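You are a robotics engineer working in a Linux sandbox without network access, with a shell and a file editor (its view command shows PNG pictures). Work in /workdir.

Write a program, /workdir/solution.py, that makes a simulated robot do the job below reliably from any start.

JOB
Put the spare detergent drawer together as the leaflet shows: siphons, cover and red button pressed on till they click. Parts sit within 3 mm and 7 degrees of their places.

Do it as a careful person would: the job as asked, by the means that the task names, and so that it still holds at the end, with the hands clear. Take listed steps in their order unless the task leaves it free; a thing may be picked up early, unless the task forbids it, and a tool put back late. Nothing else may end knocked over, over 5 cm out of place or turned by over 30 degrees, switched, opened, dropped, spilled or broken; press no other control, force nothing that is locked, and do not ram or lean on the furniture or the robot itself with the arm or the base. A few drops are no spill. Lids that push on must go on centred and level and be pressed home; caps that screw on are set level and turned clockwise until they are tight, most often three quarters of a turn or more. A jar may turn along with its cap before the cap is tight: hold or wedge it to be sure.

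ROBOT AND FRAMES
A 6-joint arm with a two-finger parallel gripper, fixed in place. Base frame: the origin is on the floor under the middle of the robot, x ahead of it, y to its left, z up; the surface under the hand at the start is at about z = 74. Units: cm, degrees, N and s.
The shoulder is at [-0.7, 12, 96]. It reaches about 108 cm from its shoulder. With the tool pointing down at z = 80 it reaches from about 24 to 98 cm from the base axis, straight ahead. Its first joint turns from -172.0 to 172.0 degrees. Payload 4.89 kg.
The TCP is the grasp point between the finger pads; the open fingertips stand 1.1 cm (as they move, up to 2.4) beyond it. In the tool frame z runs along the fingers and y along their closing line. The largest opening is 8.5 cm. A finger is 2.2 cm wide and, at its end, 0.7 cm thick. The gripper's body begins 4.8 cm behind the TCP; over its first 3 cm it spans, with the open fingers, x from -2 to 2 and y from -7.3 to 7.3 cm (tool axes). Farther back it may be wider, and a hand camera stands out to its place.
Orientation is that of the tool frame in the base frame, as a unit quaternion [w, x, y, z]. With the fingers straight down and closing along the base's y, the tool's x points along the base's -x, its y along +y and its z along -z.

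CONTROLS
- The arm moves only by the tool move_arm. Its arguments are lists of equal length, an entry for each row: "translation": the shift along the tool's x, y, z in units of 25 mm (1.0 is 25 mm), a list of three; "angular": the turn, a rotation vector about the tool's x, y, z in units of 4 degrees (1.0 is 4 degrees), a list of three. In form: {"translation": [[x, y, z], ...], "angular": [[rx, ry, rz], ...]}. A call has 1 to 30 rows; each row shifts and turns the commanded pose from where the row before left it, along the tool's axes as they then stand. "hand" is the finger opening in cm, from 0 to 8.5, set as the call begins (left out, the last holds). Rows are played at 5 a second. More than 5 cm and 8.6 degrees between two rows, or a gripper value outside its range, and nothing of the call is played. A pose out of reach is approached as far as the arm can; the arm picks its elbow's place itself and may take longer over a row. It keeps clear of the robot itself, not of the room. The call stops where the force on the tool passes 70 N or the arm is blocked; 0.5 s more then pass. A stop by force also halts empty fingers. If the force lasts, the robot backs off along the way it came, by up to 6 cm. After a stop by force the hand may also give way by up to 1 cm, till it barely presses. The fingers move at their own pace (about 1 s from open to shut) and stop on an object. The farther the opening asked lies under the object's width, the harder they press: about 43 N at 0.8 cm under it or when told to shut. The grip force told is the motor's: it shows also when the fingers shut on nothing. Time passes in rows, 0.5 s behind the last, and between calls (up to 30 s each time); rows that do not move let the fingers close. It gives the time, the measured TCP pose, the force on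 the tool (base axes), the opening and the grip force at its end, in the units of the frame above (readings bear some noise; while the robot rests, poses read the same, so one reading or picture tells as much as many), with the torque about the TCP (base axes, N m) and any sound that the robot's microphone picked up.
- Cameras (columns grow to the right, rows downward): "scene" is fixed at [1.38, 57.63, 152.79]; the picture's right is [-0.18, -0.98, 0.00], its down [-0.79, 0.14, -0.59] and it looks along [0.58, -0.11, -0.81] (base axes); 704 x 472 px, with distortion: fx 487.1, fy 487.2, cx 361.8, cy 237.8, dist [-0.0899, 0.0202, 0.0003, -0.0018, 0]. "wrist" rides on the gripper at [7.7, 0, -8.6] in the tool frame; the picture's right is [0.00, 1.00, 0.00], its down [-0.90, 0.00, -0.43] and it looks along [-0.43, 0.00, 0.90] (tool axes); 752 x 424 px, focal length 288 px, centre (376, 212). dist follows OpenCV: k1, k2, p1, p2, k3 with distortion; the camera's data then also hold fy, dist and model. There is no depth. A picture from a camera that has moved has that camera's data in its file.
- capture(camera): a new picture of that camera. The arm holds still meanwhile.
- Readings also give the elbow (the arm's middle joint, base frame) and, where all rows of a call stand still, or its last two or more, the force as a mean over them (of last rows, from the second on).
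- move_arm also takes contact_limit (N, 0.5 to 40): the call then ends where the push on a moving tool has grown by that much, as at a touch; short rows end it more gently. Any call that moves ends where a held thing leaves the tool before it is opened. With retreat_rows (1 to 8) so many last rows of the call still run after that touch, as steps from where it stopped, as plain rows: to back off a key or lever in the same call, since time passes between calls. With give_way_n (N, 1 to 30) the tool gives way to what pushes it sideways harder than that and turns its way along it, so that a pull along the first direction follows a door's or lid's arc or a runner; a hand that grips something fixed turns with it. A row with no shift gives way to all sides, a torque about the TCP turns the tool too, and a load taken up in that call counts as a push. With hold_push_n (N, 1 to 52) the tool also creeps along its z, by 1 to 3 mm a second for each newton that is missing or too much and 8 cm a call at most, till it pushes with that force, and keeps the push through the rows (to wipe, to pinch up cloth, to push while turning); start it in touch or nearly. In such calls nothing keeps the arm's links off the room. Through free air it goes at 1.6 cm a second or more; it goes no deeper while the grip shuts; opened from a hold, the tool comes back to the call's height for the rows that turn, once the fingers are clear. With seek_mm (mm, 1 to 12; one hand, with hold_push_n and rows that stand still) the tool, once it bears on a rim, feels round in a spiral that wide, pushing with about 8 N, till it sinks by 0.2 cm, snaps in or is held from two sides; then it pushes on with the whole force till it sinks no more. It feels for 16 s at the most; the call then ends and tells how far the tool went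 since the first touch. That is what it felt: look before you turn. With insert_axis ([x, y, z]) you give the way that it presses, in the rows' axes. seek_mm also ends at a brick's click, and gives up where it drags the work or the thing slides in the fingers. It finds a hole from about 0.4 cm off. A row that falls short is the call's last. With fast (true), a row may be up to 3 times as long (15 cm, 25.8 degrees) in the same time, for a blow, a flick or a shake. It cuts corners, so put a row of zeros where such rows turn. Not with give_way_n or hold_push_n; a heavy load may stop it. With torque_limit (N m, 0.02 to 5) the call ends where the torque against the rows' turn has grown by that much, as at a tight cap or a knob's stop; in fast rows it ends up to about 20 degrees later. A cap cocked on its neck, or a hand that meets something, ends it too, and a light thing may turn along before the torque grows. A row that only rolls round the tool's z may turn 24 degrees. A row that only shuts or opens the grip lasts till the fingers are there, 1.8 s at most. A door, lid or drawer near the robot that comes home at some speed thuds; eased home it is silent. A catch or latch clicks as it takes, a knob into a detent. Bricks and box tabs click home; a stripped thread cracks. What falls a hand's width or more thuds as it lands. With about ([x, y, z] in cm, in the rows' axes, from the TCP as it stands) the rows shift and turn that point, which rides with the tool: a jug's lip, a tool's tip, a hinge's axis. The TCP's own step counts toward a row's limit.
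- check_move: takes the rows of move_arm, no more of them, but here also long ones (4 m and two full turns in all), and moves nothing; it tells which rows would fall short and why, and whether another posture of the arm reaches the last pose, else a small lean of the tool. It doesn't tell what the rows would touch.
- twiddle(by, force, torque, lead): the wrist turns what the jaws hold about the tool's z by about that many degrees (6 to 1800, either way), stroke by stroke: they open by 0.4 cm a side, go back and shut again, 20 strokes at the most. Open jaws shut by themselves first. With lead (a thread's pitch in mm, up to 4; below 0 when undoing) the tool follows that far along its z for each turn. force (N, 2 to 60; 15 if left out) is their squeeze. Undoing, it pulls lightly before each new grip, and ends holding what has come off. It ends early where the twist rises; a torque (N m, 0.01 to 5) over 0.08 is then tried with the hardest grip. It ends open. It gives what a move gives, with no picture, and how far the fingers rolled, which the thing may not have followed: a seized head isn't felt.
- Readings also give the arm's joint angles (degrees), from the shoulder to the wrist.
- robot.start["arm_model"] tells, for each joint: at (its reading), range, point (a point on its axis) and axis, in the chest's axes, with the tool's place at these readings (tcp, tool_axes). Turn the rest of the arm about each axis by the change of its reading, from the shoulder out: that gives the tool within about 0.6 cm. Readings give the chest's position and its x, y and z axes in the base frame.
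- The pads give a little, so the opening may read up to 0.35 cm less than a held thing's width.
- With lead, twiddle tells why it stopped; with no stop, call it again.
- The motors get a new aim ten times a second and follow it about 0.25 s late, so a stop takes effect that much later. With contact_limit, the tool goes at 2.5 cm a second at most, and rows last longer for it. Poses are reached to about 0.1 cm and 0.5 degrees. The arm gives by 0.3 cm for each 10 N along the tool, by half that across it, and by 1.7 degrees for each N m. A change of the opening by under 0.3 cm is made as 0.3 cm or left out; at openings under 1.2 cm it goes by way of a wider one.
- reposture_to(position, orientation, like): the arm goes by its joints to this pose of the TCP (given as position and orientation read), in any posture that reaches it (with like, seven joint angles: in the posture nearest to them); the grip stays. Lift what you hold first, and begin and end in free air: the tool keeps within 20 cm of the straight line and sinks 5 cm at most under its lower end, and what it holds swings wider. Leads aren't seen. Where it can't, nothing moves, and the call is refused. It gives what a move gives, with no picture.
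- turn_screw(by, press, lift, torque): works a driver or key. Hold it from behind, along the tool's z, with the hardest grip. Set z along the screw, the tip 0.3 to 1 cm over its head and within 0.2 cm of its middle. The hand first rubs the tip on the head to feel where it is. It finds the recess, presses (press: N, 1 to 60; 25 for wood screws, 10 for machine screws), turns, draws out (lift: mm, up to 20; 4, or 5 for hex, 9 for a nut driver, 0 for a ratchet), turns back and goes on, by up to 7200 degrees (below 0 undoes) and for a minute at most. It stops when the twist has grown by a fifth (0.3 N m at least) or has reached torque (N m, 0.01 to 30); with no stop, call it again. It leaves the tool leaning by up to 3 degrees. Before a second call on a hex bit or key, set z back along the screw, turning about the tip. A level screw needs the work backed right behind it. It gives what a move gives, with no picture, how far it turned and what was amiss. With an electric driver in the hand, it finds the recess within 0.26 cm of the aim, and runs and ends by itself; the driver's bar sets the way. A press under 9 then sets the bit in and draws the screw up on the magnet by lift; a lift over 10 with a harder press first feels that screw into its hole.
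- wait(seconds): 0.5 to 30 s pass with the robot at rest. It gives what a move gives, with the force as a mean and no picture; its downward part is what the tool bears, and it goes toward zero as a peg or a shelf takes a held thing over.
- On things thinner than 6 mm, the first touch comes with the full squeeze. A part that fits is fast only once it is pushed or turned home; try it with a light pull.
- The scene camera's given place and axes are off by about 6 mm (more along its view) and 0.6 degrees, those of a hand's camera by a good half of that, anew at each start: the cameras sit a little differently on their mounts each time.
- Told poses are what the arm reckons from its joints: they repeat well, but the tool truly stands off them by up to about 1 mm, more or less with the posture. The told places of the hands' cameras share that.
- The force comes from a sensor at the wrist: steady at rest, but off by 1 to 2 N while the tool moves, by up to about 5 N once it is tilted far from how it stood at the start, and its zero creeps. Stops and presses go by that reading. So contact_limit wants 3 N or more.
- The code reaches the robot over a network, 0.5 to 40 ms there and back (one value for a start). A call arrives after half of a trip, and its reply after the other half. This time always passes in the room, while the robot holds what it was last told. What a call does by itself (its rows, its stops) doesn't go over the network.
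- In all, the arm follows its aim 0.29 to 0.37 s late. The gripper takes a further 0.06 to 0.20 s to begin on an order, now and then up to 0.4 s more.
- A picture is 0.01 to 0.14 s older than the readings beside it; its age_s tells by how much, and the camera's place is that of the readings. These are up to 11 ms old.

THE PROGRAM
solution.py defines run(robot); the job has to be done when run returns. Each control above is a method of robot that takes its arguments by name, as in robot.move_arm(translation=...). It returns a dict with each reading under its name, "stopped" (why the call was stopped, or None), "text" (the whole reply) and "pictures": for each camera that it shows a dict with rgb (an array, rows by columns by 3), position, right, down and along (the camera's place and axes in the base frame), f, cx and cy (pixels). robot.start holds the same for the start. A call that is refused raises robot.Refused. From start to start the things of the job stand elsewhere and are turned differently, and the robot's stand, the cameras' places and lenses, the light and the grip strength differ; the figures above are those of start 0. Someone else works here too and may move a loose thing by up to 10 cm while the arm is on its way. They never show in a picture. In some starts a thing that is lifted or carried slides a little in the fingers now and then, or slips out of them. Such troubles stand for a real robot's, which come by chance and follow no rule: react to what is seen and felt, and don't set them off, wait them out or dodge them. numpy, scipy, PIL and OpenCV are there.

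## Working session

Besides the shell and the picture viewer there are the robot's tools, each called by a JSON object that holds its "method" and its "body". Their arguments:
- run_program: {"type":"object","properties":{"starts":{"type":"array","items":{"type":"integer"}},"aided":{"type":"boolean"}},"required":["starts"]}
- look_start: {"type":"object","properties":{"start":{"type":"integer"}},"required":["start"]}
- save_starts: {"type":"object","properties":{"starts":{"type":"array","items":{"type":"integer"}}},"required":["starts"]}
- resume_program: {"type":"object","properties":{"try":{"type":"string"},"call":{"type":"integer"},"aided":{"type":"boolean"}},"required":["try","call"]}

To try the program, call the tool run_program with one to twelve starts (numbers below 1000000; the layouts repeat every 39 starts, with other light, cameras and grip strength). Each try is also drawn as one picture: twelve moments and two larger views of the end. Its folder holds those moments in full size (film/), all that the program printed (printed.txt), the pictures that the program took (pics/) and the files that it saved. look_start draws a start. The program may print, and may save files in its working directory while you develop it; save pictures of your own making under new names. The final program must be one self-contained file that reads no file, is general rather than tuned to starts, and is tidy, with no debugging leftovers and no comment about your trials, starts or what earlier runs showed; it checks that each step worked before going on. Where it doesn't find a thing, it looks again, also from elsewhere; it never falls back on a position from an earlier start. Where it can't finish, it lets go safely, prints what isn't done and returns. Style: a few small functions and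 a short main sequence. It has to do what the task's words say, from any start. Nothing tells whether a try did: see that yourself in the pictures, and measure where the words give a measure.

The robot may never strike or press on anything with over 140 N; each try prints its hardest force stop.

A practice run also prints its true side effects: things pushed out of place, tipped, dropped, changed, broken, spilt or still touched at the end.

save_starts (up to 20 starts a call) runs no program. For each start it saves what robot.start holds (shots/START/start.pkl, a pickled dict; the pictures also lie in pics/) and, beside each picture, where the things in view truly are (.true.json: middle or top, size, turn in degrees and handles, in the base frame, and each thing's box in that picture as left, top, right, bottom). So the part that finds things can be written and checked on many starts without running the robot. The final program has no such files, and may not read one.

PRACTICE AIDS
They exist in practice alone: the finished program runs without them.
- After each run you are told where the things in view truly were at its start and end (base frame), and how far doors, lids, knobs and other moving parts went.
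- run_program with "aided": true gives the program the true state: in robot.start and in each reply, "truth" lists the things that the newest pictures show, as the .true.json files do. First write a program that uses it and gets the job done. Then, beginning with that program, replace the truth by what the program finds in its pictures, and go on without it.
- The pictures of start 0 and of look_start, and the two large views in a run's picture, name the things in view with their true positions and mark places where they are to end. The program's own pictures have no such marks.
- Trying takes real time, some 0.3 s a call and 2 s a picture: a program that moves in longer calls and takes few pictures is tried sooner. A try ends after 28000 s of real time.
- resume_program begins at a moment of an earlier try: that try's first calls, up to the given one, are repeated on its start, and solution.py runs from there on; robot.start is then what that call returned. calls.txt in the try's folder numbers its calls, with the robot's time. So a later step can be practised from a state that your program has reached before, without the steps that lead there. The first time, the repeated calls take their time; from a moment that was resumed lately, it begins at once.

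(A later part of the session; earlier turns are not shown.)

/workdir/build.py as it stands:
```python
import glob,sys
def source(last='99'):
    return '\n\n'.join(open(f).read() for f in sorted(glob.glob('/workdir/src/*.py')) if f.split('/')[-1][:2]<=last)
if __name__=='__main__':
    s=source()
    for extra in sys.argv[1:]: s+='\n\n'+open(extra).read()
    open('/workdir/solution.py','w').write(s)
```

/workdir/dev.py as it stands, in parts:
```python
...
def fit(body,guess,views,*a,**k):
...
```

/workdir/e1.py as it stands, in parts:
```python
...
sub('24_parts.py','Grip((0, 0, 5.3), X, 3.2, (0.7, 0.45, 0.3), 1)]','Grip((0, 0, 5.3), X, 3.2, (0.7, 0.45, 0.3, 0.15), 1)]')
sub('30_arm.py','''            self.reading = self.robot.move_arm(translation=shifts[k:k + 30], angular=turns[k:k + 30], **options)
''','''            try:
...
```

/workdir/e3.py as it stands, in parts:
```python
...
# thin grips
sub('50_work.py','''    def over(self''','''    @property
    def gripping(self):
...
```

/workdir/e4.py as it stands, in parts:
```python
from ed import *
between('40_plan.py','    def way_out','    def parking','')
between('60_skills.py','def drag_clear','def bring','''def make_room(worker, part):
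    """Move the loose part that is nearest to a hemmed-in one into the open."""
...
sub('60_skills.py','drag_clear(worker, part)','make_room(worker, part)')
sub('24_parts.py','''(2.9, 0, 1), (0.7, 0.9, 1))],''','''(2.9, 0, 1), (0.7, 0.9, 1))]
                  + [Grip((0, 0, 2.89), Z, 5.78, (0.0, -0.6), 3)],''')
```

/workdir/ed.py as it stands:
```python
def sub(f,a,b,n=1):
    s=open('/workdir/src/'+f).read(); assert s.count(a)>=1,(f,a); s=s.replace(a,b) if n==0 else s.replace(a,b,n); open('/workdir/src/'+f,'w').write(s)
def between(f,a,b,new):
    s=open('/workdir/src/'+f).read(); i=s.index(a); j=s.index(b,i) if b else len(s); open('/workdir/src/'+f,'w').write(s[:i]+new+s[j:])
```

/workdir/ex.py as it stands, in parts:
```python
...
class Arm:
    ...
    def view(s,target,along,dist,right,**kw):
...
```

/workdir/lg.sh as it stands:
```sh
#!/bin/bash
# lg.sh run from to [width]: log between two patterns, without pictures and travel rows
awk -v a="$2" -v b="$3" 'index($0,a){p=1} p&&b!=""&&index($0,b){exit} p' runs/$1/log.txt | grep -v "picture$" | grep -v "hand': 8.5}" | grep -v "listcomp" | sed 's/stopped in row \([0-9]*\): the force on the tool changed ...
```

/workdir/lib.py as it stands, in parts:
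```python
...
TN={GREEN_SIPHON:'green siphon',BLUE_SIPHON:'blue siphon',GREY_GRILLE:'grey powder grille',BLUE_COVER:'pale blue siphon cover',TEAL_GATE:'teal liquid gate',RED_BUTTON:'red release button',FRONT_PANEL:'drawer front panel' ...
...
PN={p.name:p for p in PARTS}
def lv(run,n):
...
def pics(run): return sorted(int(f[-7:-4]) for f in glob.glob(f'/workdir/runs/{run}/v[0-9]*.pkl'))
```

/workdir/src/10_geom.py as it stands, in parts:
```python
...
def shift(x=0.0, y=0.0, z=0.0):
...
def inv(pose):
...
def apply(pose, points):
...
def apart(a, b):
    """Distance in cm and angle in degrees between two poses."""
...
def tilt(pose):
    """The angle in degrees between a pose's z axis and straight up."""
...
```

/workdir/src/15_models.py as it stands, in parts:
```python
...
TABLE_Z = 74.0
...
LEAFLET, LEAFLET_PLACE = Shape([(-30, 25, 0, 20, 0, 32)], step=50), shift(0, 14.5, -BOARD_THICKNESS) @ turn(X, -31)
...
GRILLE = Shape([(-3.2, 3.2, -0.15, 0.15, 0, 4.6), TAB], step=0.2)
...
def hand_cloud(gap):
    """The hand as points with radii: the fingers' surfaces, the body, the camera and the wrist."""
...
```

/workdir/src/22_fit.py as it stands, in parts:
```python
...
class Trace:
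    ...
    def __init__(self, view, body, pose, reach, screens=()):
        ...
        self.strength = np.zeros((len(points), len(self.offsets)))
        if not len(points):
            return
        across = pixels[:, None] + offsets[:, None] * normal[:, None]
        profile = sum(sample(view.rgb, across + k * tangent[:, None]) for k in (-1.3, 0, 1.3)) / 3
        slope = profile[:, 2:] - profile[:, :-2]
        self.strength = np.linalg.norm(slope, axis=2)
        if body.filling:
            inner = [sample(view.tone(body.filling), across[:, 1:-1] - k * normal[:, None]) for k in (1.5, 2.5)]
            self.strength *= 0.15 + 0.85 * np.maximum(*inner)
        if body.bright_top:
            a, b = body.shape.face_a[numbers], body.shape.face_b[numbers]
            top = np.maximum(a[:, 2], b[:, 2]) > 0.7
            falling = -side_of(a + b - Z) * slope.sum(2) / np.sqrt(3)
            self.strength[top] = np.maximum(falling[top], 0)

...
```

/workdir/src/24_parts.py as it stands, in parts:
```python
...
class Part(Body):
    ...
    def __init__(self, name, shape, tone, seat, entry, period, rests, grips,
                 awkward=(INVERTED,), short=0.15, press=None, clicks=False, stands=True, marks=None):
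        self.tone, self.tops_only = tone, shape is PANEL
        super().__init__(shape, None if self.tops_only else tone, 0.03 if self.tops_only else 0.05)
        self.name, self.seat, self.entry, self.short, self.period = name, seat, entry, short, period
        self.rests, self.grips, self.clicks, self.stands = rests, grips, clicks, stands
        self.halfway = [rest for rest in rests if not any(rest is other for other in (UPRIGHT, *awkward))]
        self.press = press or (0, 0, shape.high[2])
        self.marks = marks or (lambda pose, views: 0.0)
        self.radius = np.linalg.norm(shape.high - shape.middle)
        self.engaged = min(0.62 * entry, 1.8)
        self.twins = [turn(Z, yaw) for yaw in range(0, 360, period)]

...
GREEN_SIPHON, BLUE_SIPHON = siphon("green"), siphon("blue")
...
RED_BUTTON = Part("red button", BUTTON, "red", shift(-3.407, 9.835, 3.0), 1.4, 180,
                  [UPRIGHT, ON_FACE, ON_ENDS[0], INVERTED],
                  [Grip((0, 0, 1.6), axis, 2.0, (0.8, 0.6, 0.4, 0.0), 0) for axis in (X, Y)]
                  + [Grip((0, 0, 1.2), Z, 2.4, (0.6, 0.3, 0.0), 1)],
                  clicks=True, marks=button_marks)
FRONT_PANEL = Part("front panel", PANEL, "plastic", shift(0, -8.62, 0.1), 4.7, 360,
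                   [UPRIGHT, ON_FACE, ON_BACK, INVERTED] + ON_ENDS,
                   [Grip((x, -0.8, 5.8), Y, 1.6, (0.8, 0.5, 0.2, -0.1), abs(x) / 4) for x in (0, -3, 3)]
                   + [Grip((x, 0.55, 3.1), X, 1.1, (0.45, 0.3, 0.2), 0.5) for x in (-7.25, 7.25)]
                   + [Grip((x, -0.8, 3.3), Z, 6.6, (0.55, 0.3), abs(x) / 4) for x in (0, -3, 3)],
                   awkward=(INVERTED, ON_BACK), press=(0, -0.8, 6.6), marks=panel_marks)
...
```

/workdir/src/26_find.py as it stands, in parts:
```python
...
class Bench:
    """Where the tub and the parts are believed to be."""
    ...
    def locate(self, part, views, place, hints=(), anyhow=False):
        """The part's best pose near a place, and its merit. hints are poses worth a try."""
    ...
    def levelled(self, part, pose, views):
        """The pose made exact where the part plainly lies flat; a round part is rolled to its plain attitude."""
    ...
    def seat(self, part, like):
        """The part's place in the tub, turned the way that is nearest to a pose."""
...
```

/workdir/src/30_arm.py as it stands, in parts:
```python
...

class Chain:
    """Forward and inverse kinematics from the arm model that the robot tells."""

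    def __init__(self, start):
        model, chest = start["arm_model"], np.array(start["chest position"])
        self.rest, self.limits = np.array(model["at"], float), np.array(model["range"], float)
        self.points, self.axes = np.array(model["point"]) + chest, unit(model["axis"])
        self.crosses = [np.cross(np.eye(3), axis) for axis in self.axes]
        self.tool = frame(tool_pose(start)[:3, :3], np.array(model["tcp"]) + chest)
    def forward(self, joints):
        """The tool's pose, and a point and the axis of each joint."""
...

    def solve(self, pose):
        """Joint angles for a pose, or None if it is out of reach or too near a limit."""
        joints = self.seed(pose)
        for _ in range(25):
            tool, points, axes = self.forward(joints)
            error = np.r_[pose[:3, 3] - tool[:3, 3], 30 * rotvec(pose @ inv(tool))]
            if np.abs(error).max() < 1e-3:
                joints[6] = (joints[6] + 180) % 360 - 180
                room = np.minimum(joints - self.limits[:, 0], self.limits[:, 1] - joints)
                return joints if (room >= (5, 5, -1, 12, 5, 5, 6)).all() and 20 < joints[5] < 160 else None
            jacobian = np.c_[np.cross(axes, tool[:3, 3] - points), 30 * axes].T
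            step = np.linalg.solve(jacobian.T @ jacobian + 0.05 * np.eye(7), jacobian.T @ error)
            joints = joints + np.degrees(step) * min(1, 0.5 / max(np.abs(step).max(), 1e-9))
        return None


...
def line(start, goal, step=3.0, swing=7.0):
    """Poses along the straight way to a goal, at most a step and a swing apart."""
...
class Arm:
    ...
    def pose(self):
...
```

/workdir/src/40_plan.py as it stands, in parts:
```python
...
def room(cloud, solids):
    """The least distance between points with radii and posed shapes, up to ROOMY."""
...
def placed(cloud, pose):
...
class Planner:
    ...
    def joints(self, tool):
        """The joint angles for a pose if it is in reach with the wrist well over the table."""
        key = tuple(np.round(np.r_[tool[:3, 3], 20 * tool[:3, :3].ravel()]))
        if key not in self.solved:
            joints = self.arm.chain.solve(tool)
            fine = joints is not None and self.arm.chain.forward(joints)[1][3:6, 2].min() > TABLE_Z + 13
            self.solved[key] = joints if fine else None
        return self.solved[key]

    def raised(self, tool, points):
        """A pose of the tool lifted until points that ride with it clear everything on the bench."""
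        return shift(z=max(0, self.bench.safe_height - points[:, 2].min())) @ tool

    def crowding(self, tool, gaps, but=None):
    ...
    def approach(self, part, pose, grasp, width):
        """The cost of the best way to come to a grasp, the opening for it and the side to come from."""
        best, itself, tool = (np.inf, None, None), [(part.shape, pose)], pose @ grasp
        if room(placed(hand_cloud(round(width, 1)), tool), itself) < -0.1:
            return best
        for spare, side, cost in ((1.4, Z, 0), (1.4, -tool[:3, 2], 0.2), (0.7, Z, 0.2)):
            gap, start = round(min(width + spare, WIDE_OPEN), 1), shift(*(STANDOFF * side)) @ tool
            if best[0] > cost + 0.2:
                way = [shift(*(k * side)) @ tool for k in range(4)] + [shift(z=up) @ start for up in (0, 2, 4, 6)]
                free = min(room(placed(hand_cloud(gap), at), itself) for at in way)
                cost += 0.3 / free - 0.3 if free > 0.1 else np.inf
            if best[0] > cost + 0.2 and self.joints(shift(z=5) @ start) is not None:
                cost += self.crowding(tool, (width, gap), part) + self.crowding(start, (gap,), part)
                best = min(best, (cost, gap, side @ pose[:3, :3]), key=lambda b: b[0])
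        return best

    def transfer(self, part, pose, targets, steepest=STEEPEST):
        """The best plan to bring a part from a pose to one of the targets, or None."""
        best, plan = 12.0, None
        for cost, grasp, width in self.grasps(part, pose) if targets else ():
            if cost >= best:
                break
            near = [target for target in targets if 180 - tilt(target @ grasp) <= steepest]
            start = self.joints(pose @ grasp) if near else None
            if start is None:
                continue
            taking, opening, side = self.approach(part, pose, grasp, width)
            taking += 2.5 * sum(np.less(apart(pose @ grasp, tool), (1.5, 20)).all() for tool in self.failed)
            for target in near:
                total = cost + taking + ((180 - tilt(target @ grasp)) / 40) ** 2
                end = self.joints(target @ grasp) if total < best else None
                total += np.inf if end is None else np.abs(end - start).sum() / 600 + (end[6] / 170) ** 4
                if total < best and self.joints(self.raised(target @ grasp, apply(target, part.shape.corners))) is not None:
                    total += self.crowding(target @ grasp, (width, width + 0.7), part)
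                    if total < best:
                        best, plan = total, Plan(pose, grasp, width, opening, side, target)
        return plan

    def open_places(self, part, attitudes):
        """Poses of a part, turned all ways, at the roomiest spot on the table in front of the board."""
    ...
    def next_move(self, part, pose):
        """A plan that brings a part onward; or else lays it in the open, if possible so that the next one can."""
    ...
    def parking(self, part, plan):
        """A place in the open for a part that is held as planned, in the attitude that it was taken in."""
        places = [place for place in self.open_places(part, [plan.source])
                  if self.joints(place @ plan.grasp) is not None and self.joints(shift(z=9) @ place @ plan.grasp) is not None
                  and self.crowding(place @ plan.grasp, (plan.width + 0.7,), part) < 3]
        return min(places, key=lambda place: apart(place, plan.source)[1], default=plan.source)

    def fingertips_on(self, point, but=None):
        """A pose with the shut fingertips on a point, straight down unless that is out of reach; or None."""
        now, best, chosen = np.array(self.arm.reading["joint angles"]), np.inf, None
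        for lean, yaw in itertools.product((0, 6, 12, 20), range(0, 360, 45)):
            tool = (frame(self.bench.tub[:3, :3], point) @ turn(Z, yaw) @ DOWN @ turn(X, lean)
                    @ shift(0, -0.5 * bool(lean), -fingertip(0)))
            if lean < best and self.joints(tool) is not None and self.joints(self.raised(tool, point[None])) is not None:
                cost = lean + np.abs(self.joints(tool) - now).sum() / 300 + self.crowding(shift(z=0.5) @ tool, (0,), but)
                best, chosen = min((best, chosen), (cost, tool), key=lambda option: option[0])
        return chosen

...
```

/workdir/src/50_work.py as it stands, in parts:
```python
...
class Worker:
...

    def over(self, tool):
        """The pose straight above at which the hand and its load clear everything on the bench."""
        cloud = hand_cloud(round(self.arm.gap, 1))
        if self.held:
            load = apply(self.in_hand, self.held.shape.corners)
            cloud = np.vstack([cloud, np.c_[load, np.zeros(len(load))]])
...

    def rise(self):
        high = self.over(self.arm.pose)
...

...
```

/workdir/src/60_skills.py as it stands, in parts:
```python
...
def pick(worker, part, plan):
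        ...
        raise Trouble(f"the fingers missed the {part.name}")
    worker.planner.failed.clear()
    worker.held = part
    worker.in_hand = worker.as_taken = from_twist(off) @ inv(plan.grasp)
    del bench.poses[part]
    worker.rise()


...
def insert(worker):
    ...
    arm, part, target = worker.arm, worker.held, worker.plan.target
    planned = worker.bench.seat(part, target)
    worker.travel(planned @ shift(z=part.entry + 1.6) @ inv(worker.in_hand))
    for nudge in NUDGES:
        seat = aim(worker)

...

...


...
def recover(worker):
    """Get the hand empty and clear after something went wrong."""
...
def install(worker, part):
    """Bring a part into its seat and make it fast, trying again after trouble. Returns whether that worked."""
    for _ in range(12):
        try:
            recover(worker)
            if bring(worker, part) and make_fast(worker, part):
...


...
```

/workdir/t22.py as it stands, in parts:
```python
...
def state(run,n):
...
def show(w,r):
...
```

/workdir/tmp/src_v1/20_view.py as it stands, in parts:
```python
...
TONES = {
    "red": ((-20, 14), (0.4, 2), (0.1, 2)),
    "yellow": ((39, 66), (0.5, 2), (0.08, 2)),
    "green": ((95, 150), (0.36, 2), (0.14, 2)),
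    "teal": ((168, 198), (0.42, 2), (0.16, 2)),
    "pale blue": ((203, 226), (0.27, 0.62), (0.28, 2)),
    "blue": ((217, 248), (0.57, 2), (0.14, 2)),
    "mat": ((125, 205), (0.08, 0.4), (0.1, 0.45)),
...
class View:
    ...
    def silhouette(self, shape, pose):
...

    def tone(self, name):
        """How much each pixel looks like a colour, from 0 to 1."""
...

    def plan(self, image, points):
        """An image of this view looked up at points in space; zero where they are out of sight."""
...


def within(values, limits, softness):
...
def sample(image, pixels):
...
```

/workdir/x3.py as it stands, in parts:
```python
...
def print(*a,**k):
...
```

```bash
cd /workdir && python - <<'E'
from ed import *
sub('30_arm.py','''"""Joint angles for a pose, or None if it is out of reach or too near a limit."""''','''"""Joint angles for a pose, or None if it is out of reach."""''')
sub('30_arm.py','''                room = np.minimum(joints - self.limits[:, 0], self.limits[:, 1] - joints)
                return joints if (room >= (5, 5, -1, 12, 5, 5, 6)).all() and 20 < joints[5] < 160 else None
''','''                return joints if self.within(joints, 0.3) else None
''')
sub('30_arm.py','''    def solve(self, pose):''','''    def within(self, joints, caution):
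        """Whether joint angles keep away from the limits, and from a straight wrist, by a share of the margins."""
        free = np.minimum(joints - self.limits[:, 0], self.limits[:, 1] - joints)
        return (free >= caution * JOINT_MARGINS).all() and abs(joints[5] - 90) < 90 - 20 * caution

    def solve(self, pose):''')
sub('30_arm.py','''class Chain:''','''JOINT_MARGINS = np.array([5, 5, -1, 12, 5, 5, 6])


class Chain:''')
sub('40_plan.py','''        key = tuple(np.round(np.r_[tool[:3, 3], 20 * tool[:3, :3].ravel()]))
        if key not in self.solved:
            joints = self.arm.chain.solve(tool)
            fine = joints is not None and self.arm.chain.forward(joints)[1][3:6, 2].min() > TABLE_Z + 13
            self.solved[key] = joints if fine else None
        return self.solved[key]

    def raised(self, tool, points):
        """A pose of the tool lifted until points that ride with it clear everything on the bench."""
        return shift(z=max(0, self.bench.safe_height - points[:, 2].min())) @ tool
''','''        chain, key = self.arm.chain, tuple(np.round(np.r_[3 * tool[:3, 3], 60 * tool[:3, :3].ravel()]))
        if key not in self.solved:
            joints = chain.solve(tool)
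            fine = joints is not None and chain.within(joints, 1)
            self.solved[key] = joints if fine and chain.forward(joints)[1][3:6, 2].min() > TABLE_Z + 13 else None
        return self.solved[key]

    def over(self, tool, gap, load=()):
        """The pose straight above at which the hand and the points of its load clear everything on the bench."""
        cloud = np.vstack([hand_cloud(round(gap, 1))] + [(*point, 0) for point in load])
        lowest = (apply(tool, cloud[:, :3])[:, 2] - cloud[:, 3]).min()
        tool = shift(z=max(0, self.bench.safe_height - lowest)) @ tool
        depth = -room(placed(cloud, tool), [(LEAFLET, self.bench.tub @ LEAFLET_PLACE)])
        return shift(z=2 * max(0, depth)) @ tool

    def reaches(self, tool, gap, load=()):
        """Whether the arm gets to a pose from above."""
        return self.joints(tool) is not None and self.joints(self.over(tool, gap, load)) is not None

    def shunned(self, tool):
        """How many steps have failed with the hand at about this pose."""
        return sum(np.less(apart(tool, other), (1.5, 20)).all() for other in self.failed)
''')
sub('40_plan.py','''            if best[0] > cost + 0.2 and self.joints(shift(z=5) @ start) is not None:''','''            if best[0] > cost + 0.2 and self.reaches(start, gap, apply(inv(grasp), part.shape.corners)):''')
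sub('40_plan.py','''            taking += 2.5 * sum(np.less(apart(pose @ grasp, tool), (1.5, 20)).all() for tool in self.failed)
''','''            taking += 2.5 * self.shunned(pose @ grasp)
''')
sub('40_plan.py','''                total = cost + taking + ((180 - tilt(target @ grasp)) / 40) ** 2
''','''                total = cost + taking + ((180 - tilt(target @ grasp)) / 40) ** 2 + self.shunned(target @ grasp)
''')
sub('40_plan.py','''                if total < best and self.joints(self.raised(target @ grasp, apply(target, part.shape.corners))) is not None:''','''                if total < best and self.reaches(target @ grasp, width, apply(inv(grasp), part.shape.corners)):''')
sub('40_plan.py','''        places = [place for place in self.open_places(part, [plan.source])
                  if self.joints(place @ plan.grasp) is not None and self.joints(shift(z=9) @ place @ plan.grasp) is not None
''','''        places = [place for place in self.open_places(part, [plan.source])
                  if self.reaches(place @ plan.grasp, plan.width, apply(inv(plan.grasp), part.shape.corners))
''')
sub('40_plan.py','''            if lean < best and self.joints(tool) is not None and self.joints(self.raised(tool, point[None])) is not None:''','''            if lean < best and self.reaches(tool, 0):''')
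between('50_work.py','    def over(self, tool):','    def rise(self):','''    def over(self, tool):
        load = apply(self.in_hand, self.held.shape.corners) if self.held else ()
        return self.planner.over(tool, self.arm.gap, load)

''')
sub('60_skills.py','''    worker.planner.failed.clear()
    worker.held = part''','''    worker.planner.failed.pop()
    worker.held = part''')
sub('60_skills.py','''    planned = worker.bench.seat(part, target)
''','''    planned = worker.bench.seat(part, target)
    worker.planner.failed.append(target @ worker.plan.grasp)
''')
sub('60_skills.py','''    for _ in range(12):
        try:
            recover(worker)''','''    worker.planner.failed.clear()
    for _ in range(16):
        try:
            recover(worker)''')
E
grep -n "approach" src/40_plan.py
```

```text
83:    def approach(self, part, pose, grasp, width):
109:            taking, opening, side = self.approach(part, pose, grasp, width)
```

```bash
cd /workdir && cat t18.py | head -40; python - <<'E'
import re,glob,collections,numpy as np
M=collections.defaultdict(list); P=collections.defaultdict(list); S=collections.defaultdict(list)
for f in glob.glob('/workdir/runs/01[68]*/log.txt'):
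    L=open(f).read().split('\n')
    for i,l in enumerate(L):
        m=re.match(r'  locate (.*?) (\d\.\d\d) ',l)
        if m and L[i+1].startswith('  plan'): M[m[1]].append(float(m[2]))
        m=re.match(r'  fit\[pick\] (.*?) share (\d\.\d\d)',l)
        if m: P[m[1]].append(float(m[2]))
        m=re.match(r'  fit\[sense_load\] (.*?) share (\d\.\d\d)',l)
        if m and L[i+1].startswith('  fit[sense') and L[i+2].startswith('  fit[sense'): S[m[1]].append(float(m[2]))
for k in M: print(k,'locate',np.percentile(M[k],[0,10,50]).round(2),'pick',np.percentile(P[k],[0,10,50]).round(2),'hand',np.percentile(S[k],[0,10,50]).round(2))
E
./lg.sh 018_start28 "#19" "TROUBLE the blue siphon is not to" 150 | grep "locate\|TROUBLE\|LET_GO" | tail -12
```

```text
from lib import *
import time
# offline: calibration with a felt height, then close-view fits against the truth
cal=pickle.load(open('tmp/cal.pkl','rb')); out={}
for s in [int(a) for a in sys.argv[1:]] or S14:
    st,arm,V,T=load(s)
    cv=[V[k] for k in V if k[:3] in('cal','tub')]
    if s==S14[0]: print(list(V))
    tub=cal[s][0].copy(); tub[2,3]=75.1
    tub,fault,n=calibrate(cv,tub,cal[s][1],0.01); out[s]=(tub,fault)
    for v in V.values(): v.pose=v.told@fault
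    b=Bench(tub); sur=[V[k] for k in V if k[:3] in('sur','ove')]
    for part in [GREEN_SIPHON,BLUE_SIPHON,BLUE_COVER,TEAL_GATE,RED_BUTTON,GEL_INSERT,GREY_GRILLE,FRONT_PANEL]:
        pose,m=b.search(part,sur) if part is not GREY_GRILLE else b.locate(part,sur,apply(b.tub,(25,-7.7,2)))
        if pose is not None: b.poses[part]=pose
        cl=[V[k] for k in V if k[:-1]==TN[part]]
        if cl and pose is not None and part in(FRONT_PANEL,RED_BUTTON,GREEN_SIPHON):
            p2,m2=b.locate(part,cl,apply(pose,part.shape.middle),[pose]); t=T[TN[part]]
            flip=p2@shift(0,0,3.3)@turn(Y,180)@shift(0,0,-3.3)
            print(f'{s:2d} {part.name:14s} {m:.2f} {m2:.2f}',apply(p2,part.shape.middle)-t['centre'],cmp(part,p2,T)[15:],'marks %.2f / %.2f'%(part.marks(p2,cl),part.marks(fit(part,flip,cl,level(.1,.1,1,1))[0],cl)) if part is FRONT_PANEL else '')
pickle.dump(out,open('tmp/cal2.pkl','wb'))
green siphon locate [0.6  0.64 0.72] pick [0.35 0.5  0.59] hand [0.07 0.26 0.39]
blue siphon locate [0.48 0.52 0.68] pick [0.36 0.38 0.55] hand [0.12 0.22 0.35]
grey grille locate [0.24 0.48 0.62] pick [0.53 0.55 0.7 ] hand [0.24 0.3  0.43]
siphon cover locate [0.76 0.79 0.86] pick [0.62 0.68 0.82] hand [0.38 0.65 0.7 ]
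teal gate locate [0.63 0.64 0.66] pick [0.49 0.52 0.68] hand [0.6  0.68 0.74]
red button locate [0.72 0.76 0.81] pick [0.59 0.68 0.83] hand [0.21 0.54 0.79]
front panel locate [0.23 0.61 0.73] pick [0.65 0.69 0.84] hand [0.5  0.7  0.78]
yellow insert locate [0.8  0.83 0.89] pick [0.78 0.81 0.87] hand [0.61 0.65 0.76]
LET_GO
  locate blue siphon 0.45 [ 23.65 -25.7    0.62] tilt 4.4 yaw 52 vs truth [-0.09 -0.06 -0.24] tilt 0
  locate blue siphon 0.45 [ 23.65 -25.69   0.62] tilt 4.3 yaw 47 vs truth [-0.09 -0.06 -0.24] tilt 0
  locate blue siphon 0.47 [ 23.6  -25.7    0.82] tilt 2.7 yaw 47 vs truth [-0.13 -0.03 -0.05] tilt 0
  locate blue siphon 0.47 [ 23.61 -25.69   0.76] tilt 3.9 yaw 48 vs truth [-0.12 -0.03 -0.1 ] tilt 0
  locate blue siphon 0.46 [ 23.59 -25.71   0.82] tilt 3.5 yaw -50 vs truth [-0.15 -0.02 -0.05] tilt 0
  locate blue siphon 0.45 [ 23.46 -25.57   0.69] tilt 4.5 yaw 47 vs truth [-0.13  0.16 -0.17] tilt 0
  locate blue siphon 0.45 [ 23.46 -25.58   0.71] tilt 4.5 yaw 47 vs truth [-0.15  0.16 -0.16] tilt 0
  locate blue siphon 0.45 [ 23.48 -25.56   0.69] tilt 4.5 yaw -2 vs truth [-0.12  0.16 -0.18] tilt 0
  locate blue siphon 0.46 [ 23.48 -25.56   0.7 ] tilt 3.8 yaw 47 vs truth [-0.11  0.16 -0.17] tilt 0
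  locate blue siphon 0.46 [ 23.45 -25.61   0.75] tilt 4.5 yaw 49 vs truth [-0.17  0.14 -0.11] tilt 0
  locate blue siphon 0.45 [ 23.48 -25.55   0.68] tilt 4.5 yaw 5 vs truth [-0.11  0.16 -0.18] tilt 0
```

```bash
cd /workdir && cat > t32.py <<'E'
from lib import *
import collections
D=collections.defaultdict(list)
for run in sorted(d.split('/')[-1] for d in glob.glob('runs/018*')):
    for n in pics(run)[8:]:
        d=pickle.load(open(f'runs/{run}/v{n:03d}.pkl','rb'))
        if not d['poses'] or n%2: continue
        v=lv(run,n); hsv=cv2.cvtColor(v.rgb,cv2.COLOR_RGB2HSV)
        for name in ('green siphon','blue siphon','siphon cover','teal gate','red button'):
            part=PN[name]; t=d['truth'].get(TN[part]); pose=d['poses'].get(name)
            if d['held'] and d['held'][0]==name: pose=d['tool']@d['held'][1]
            if pose is None or t is None or np.linalg.norm(apply(pose,part.shape.middle)-t['centre'])>0.3: continue
            loc=apply(inv(d['tub']),pose[:3,3])
            if abs(loc[0])<8 and abs(loc[1])<12 and not d['held']: continue
            if np.linalg.norm(pose[:3,3]-v.pose[:3,3])>30: continue
            if d['held'] and d['held'][0]!=name: continue
            m=cv2.erode(v.silhouette(part.shape,pose)&v.clear,np.ones((3,3),np.uint8))>0
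            if m.sum()>100: 
                x=hsv[m]; D[name].append(x[np.random.choice(len(x),100)])
im=[]
for k,x in D.items():
    x=np.vstack(x); h=(x[:,0]+30)%360-30
    print(k,len(x),'H',np.percentile(h,[3,10,50,90,97]).round(),'S',np.percentile(x[:,1],[3,10,25,50,90]).round(2),'V',np.percentile(x[:,2],[3,10,50,90,97]).round(2))
a=np.zeros((500,1500,3),np.uint8)
for k,c in (('siphon cover',(255,255,0)),('blue siphon',(0,0,255)),('teal gate',(0,255,0))):
    x=np.vstack(D[k])[:9000]
    for h,s,v in x:
        cv2.circle(a,(int((h-170)*5),int(500-s*500)),0,c); cv2.circle(a,(500+int(v*500),int(500-s*500)),0,c); cv2.circle(a,(1000+int((h-170)*5),int(500-v*500)),0,c)
for g in range(0,500,50): cv2.line(a,(0,g),(1500,g),(50,50,50)); 
for g in range(0,1500,50): cv2.line(a,(g,0),(g,500),(50,50,50) if g%500 else (255,255,255))
cv2.imwrite('tmp/a.png',a)
E
python t32.py
```

```text
green siphon 7000 H [122. 127. 136. 139. 140.] S [0.22 0.37 0.45 0.52 0.58] V [0.12 0.21 0.39 0.51 0.56]
siphon cover 9100 H [186. 198. 216. 218. 219.] S [0.11 0.22 0.44 0.46 0.49] V [0.14 0.21 0.7  0.82 0.87]
red button 11100 H [-3. -2.  0.  3.  4.] S [0.29 0.5  0.58 0.65 0.76] V [0.23 0.27 0.47 0.62 0.68]
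teal gate 4300 H [121. 184. 189. 191. 193.] S [0.25 0.46 0.57 0.67 0.76] V [0.15 0.22 0.39 0.6  0.68]
blue siphon 10400 H [221. 222. 223. 225. 227.] S [0.21 0.47 0.59 0.65 0.72] V [0.2  0.29 0.47 0.67 0.74]
```

View /workdir/tmp/a.png

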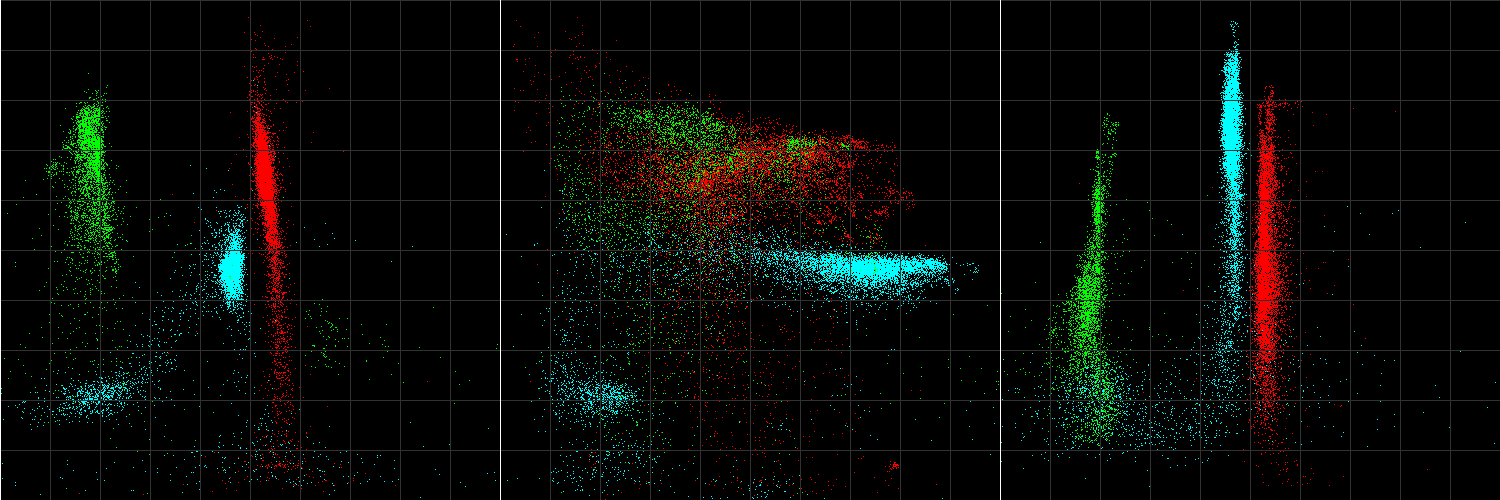

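```bash
cd /workdir && cat > t33.py <<'E'
from lib import *
import re,collections
# regression of close-up locating on recorded views
R=collections.defaultdict(list)
for run in sorted(d.split('/')[-1] for d in glob.glob('runs/018*')):
    L=open(f'runs/{run}/log.txt').read().split('\n'); ns=[]
    for i,l in enumerate(L):
        m=re.match(r'\s+#(\d+) picture',l)
        if m: ns.append(int(m[1]))
        elif l[:1].isupper(): ns=[]
        m=re.match(r'  locate (.*?) (\d\.\d\d) ',l)
        if m and (L[i+1].startswith('  plan') or run.endswith('28')) and len(ns)>1 and m[1] not in('front panel','grey grille'):
            part=PN[m[1]]; V=[lv(run,n) for n in ns[-(3 if part is RED_BUTTON else 2):]]; d=V[-1].d
            if d['poses'] is None or part.name not in d['poses']: continue
            b=Bench(d['tub']); b.poses={PN[k]:x for k,x in d['poses'].items()}; g=b.poses[part]; t=d['truth'][TN[part]]
            pose,merit=b.locate(part,V,apply(g,part.shape.middle),[g])
            if pose is None: continue
            pose=b.levelled(part,pose,V)
            R[part.name].append((run,merit,*(apply(pose,part.shape.middle)-t['centre']),abs(tilt(pose)-t['tilt']))); ns=[]
for k,o in R.items():
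    runs=np.array([x[0] for x in o]); o=np.array([x[1:] for x in o])
    print(k,len(o),'merit',np.percentile(o[:,0],[0,10,50]).round(2),'xy',np.percentile(np.hypot(o[:,1],o[:,2]),[50,90,100]).round(2),'z',np.percentile(o[:,3],[0,50,100]).round(2),'tilt',np.percentile(o[:,4],[50,90,100]).round(1))
E
time python t33.py; cp -r src tmp/src_018
python - <<'E'
from ed import *
sub('20_view.py','"blue": ((217, 248), (0.57, 2), (0.14, 2)),','"blue": ((219, 248), (0.5, 2), (0.12, 2)),')
sub('20_view.py','"pale blue": ((203, 226), (0.27, 0.62), (0.28, 2)),','"pale blue": ((203, 222), (0.27, 0.6), (0.28, 2)),')
between('20_view.py','    def tone(self, name):','    def plan(self','''    def tone(self, name, strictness=1.0):
        """How much each pixel looks like a colour, from 0 to 1. Less strictness admits glare, blur and shade."""
        if (name, strictness) not in self.tones:
            smooth = cv2.GaussianBlur(self.rgb, (0, 0), 1.0 if name == "plastic" else 0.3)
            hue, saturation, value = cv2.split(cv2.cvtColor(smooth, cv2.COLOR_RGB2HSV))
            hues, saturations, values = TONES[name]
            like = within(saturation, np.multiply(saturations, (strictness, 1)), 0.03)
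            like *= within(value, np.multiply(values, (strictness ** 2, 1)), 0.06)
            if hues:
                like *= within((hue - hues[0] + 30) % 360 + hues[0] - 30, hues, 4)
            self.tones[name, strictness] = like.astype(np.float32)
        return self.tones[name, strictness]

''')
sub('22_fit.py','''            inner = [sample(view.tone(body.filling), across[:, 1:-1] - k * normal[:, None]) for k in (1.5, 2.5)]
''','''            tone = view.tone(body.filling, 1.0 if body.filling == "plastic" else 0.65)
            inner = [sample(tone, across[:, 1:-1] - k * normal[:, None]) for k in (1.5, 2.5)]
''')
sub('24_parts.py','''0.03 if self.tops_only else 0.05)''','''0.05 if shape is GRILLE else 0.03)''')
E
time python t33.py
```

```text
green siphon 29 merit [0.6  0.63 0.69] xy [0.08 0.16 0.18] z [-0.18 -0.04  0.08] tilt [0.  1.  4.7]
blue siphon 49 merit [0.3  0.44 0.62] xy [0.1  0.19 0.25] z [-0.24 -0.05  0.08] tilt [0.  4.4 8. ]
siphon cover 16 merit [0.76 0.79 0.86] xy [0.08 0.18 0.19] z [-0.08 -0.    0.05] tilt [0. 0. 0.]
teal gate 13 merit [0.63 0.64 0.66] xy [0.08 0.16 0.16] z [-0.11  0.04  0.18] tilt [0.4 2.  2. ]
red button 28 merit [0.72 0.75 0.78] xy [0.09 0.13 0.18] z [-0.11 -0.01  0.06] tilt [0. 0. 0.]
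yellow insert 12 merit [0.8  0.82 0.89] xy [0.09 0.13 0.23] z [-0.15 -0.03  0.05] tilt [0. 0. 0.]
green siphon 29 merit [0.7  0.72 0.77] xy [0.08 0.16 0.19] z [-0.16 -0.06  0.08] tilt [0.  1.  1.1]
blue siphon 49 merit [0.64 0.68 0.78] xy [0.11 0.16 0.25] z [-0.2  -0.03  0.08] tilt [0. 0. 5.]
siphon cover 16 merit [0.81 0.83 0.88] xy [0.08 0.18 0.19] z [-0.09 -0.01  0.05] tilt [0. 0. 0.]
teal gate 13 merit [0.72 0.73 0.74] xy [0.08 0.16 0.17] z [-0.13  0.04  0.2 ] tilt [0.3 2.  2. ]
red button 28 merit [0.8  0.81 0.84] xy [0.08 0.13 0.18] z [-0.11 -0.01  0.06] tilt [0. 0. 0.]
yellow insert 12 merit [0.86 0.87 0.92] xy [0.09 0.13 0.23] z [-0.15 -0.02  0.06] tilt [0. 0. 0.]
real	1m50.560s
user	2m51.464s
sys	0m0.354s

real	2m7.674s
user	3m12.101s
sys	0m1.545s
```

```bash
cd /workdir && for s in 17 20 24 27 30; do echo == $s; ./lg.sh 018_start$s "INSTALL front" "INSTALL yel" 260 | awk '/^INSERT/{p=1} p' | grep -v "locate\|fit\[insp\|{} ->" | tail -12; done
```

```text
== 17
   #307 t625 2r cl8 -> [-0.11 -9.43 14.06] tilt 0.1 F[-0. -1.  0.] gap 1.60/31  
  in hand [-0.04  0.01 -0.02] [0.1 0.2 0. ] vs truth [0.   0.03 0.08] tilt 1
  fit[aim] tub share 0.75 moved [ 0.03  0.11 -0.01] [ 0.   0.  -0.1] 
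  in hand [-0.03  0.01 -0.02] [0.1 0.2 0.1] vs truth [-0.01 -0.04  0.02] tilt 1
  fit[aim] tub share 0.67 moved [ 0.04  0.12 -0.02] [ 0.  -0.  -0.1] 
   #311 t628 2r cl8 -> [-0.04 -9.3  12.91] tilt 0.3 F[-0. -1. -0.] gap 1.60/32  
   #312 t630 7r cl6 -> [-0.02 -9.28 12.32] tilt 0.4 F[-0. -1.  1.] gap 1.60/31 touch r7
   #313 t636 5r {'hold_push_n': 10, 'seek_mm': 4, 'insert_axis': [0.004010083180239844, -0.005991136236878771, 0.9999740124220621]} -> [-0.1  -9.39  7.83] tilt 1.2 F[-1. -1.  0.] gap 1.60/31 stopped in row 5: it sank and bears again, or is held from two sides;
LET_GO
   #314 t637 1r h2.3 -> [-0.11 -9.38  7.83] tilt 1.2 F[-0. -1.  0.] gap 2.31/0  
  fit[seated] front panel share 0.78 moved [-0.02  0.   -0.05] [ 0.9 -0.1 -0. ] vs truth [-0.03  0.02 -0.05] tilt 1
  astray []
== 20
   #281 t581 2r cl8 -> [ 0.06 -9.45 14.06] tilt 0.5 F[-0. -0.  0.] gap 1.58/33  
  in hand [ 0.06 -0.02 -0.05] [0.1 0.5 0.1] vs truth [-0.01  0.01 -0.01] tilt 1
  fit[aim] tub share 0.81 moved [-0.02  0.12 -0.03] [ 0.  -0.  -0.1] 
  in hand [ 0.05 -0.04 -0.05] [0.1 0.4 0. ] vs truth [-0.04 -0.04 -0.  ] tilt 0
  fit[aim] tub share 0.82 moved [-0.02  0.13 -0.01] [ 0.  -0.1 -0. ] 
   #285 t584 2r cl8 -> [-0.04 -9.27 12.82] tilt 0.6 F[-0. -1. -0.] gap 1.58/33  
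   #286 t586 6r cl6 -> [-0.02 -9.26 12.26] tilt 0.7 F[-0.  0.  1.] gap 1.58/33 touch r6
   #287 t593 5r {'hold_push_n': 10, 'seek_mm': 4, 'insert_axis': [0.011532245409540643, 0.0017131451405748527, 0.9999320339150766]} -> [-0.12 -9.35  7.76] tilt 0.5 F[-1. -1.  2.] gap 1.58/34 stopped in row 5: it sank and bears again, or is held from two sides;
LET_GO
   #288 t594 1r h2.28 -> [-0.12 -9.35  7.76] tilt 0.5 F[-1. -1.  1.] gap 2.31/0  
  fit[seated] front panel share 0.86 moved [-0.1   0.03 -0.09] [ 0.6  0.1 -0. ] vs truth [-0.04  0.05 -0.1 ] tilt 1
  astray []
== 24
   #291 t588 2r cl8 -> [ 0.03 -9.43 14.19] tilt 0.6 F[-1. -1. -0.] gap 1.59/41  
  in hand [-0.04  0.02 -0.01] [ 0.2 -0.3  0.1] vs truth [-0.13 -0.03 -0.05] tilt 0
  fit[aim] tub share 0.66 moved [ 0.03  0.04 -0.01] [-0. -0.  0.] 
  in hand [-0.02  0.02  0.01] [ 0.2 -0.2  0.1] vs truth [-0.11  0.01 -0.03] tilt 0
  fit[aim] tub share 0.72 moved [ 0.03  0.06 -0.04] [ 0.  -0.   0.1] 
   #296 t592 2r cl8 -> [-0.06 -9.3  12.84] tilt 0.1 F[-1. -1. -0.] gap 1.59/42  
   #297 t594 6r cl6 -> [-0.03 -9.35 12.28] tilt 0.1 F[-0.  0. -0.] gap 1.59/42 touch r6
   #298 t604 5r {'hold_push_n': 10, 'seek_mm': 4, 'insert_axis': [-0.001845724222034232, 0.0007670542221440965, 0.9999980024629633]} -> [-0.01 -9.3   7.86] tilt 0.5 F[-0.  0.  0.] gap 1.59/41 stopped in row 5: it sank and bears again, or is held from two sides
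LET_GO
   #299 t605 1r h2.29 -> [-0.01 -9.3   7.86] tilt 0.5 F[-1. -0.  0.] gap 2.31/0  
  fit[seated] front panel share 0.75 moved [ 0.02  0.06 -0.04] [ 0.4 -0.  -0.1] vs truth [-0.12  0.04 -0.08] tilt 1
  astray []
== 27
   #313 t659 2r cl8 -> [ 0.05 -9.46 14.2 ] tilt 0.5 F[-1. -1. -1.] gap 1.60/30  
  in hand [ 0.   -0.08  0.02] [ 0.1 -0.4  0.1] vs truth [-0.14 -0.04 -0.12] tilt 1
  fit[aim] tub share 0.76 moved [ 0.01  0.03 -0.05] [-0.  -0.1  0. ] 
  in hand [-0.   -0.04  0.01] [ 0.1 -0.2  0.1] vs truth [-0.09 -0.03 -0.01] tilt 1
  fit[aim] tub share 0.74 moved [-0.01  0.05 -0.02] [ 0. -0. -0.] 
   #318 t663 2r cl8 -> [-0.06 -9.31 12.95] tilt 0.1 F[-0. -0. -0.] gap 1.60/30  
   #319 t665 6r cl6 -> [-0.08 -9.28 12.32] tilt 0.1 F[ 0. -1.  1.] gap 1.60/30 touch r6
   #320 t671 5r {'hold_push_n': 10, 'seek_mm': 4, 'insert_axis': [-0.0007614007775880383, -0.0018485451949315894, 0.9999980015727625]} -> [-0.11 -9.3   7.85] tilt 0.2 F[-1. -1.  1.] gap 1.60/30 stopped in row 5: it sank and bears again, or is held from two sid
LET_GO
   #321 t672 1r h2.3 -> [-0.11 -9.29  7.86] tilt 0.2 F[-0. -1.  0.] gap 2.32/0  
  fit[seated] front panel share 0.78 moved [-0.09  0.04 -0.01] [ 0.4  0.  -0.1] vs truth [-0.1  -0.02 -0.11] tilt 1
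  astray []
== 30
   #348 t723 2r cl8 -> [-0.03 -9.42 14.09] tilt 0.3 F[ 0. -0.  0.] gap 1.61/24  
  in hand [-0.04  0.02 -0.12] [0.1 0.4 0.2] vs truth [-0.03 -0.03 -0.13] tilt 1
  fit[aim] tub share 0.74 moved [ 0.05  0.09 -0.02] [ 0.  -0.1  0. ] 
  in hand [-0.07  0.01 -0.1 ] [0.1 0.7 0. ] vs truth [ 0.    0.04 -0.18] tilt 1
  fit[aim] tub share 0.76 moved [ 0.06  0.11 -0.  ] [ 0.  -0.1  0. ] 
   #352 t726 2r cl8 -> [ 0.02 -9.35 12.83] tilt 0.5 F[-0. -1.  0.] gap 1.61/24  
   #353 t728 7r cl6 -> [ 0.01 -9.34 11.92] tilt 0.5 F[-1.  0.  0.] gap 1.61/24  
   #354 t732 16r cl8 -> [ 0.03 -9.32  7.61] tilt 0.6 F[-1. -1.  6.] gap 1.61/24  
LET_GO
   #355 t733 1r h2.31 -> [ 0.03 -9.32  7.61] tilt 0.6 F[ 0. -0.  2.] gap 2.33/0  
  fit[seated] front panel share 0.72 moved [ 0.01  0.03 -0.04] [ 0.  -0.  -0.1] vs truth [-0.01 -0.06 -0.06] tilt 0
  astray []
```

```bash
cd /workdir && python build.py dev.py && python - <<'E'
from t22 import *
import time
for run,n,part in (('018_start29',256,RED_BUTTON),('018_start33',268,RED_BUTTON),('018_start22',262,RED_BUTTON),('018_start25',292,FRONT_PANEL),('018_start17',82,BLUE_SIPHON)):
    w=state(run,n); t=time.time(); p=w.planner.next_move(part,w.bench.poses[part]); print(run,show(w,p),round(time.time()-t,1))
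E
```

```text
018_start29 w2.0 lean 0->0 tip [0.  0.  1.6] to [-3.4  9.8  3.2] 1.0
018_start33 w2.0 lean 2->0 tip [0.  0.  0.8] to [  2.  -25.   -1.1] 0.9
018_start22 w2.0 lean 17->15 tip [ 0.  -0.2  0.8] to [  8.  -25.   -1.1] 0.7
018_start25 w6.6 lean 30->60 tip [ 0.3 -0.3  3.3] to [ 17.2 -21.9   6.7] 2.5
018_start17 w2.0 lean 4->4 tip [ 0.  -0.6  3.1] to [ 12.1 -24.5  -0.3] 10.5
```

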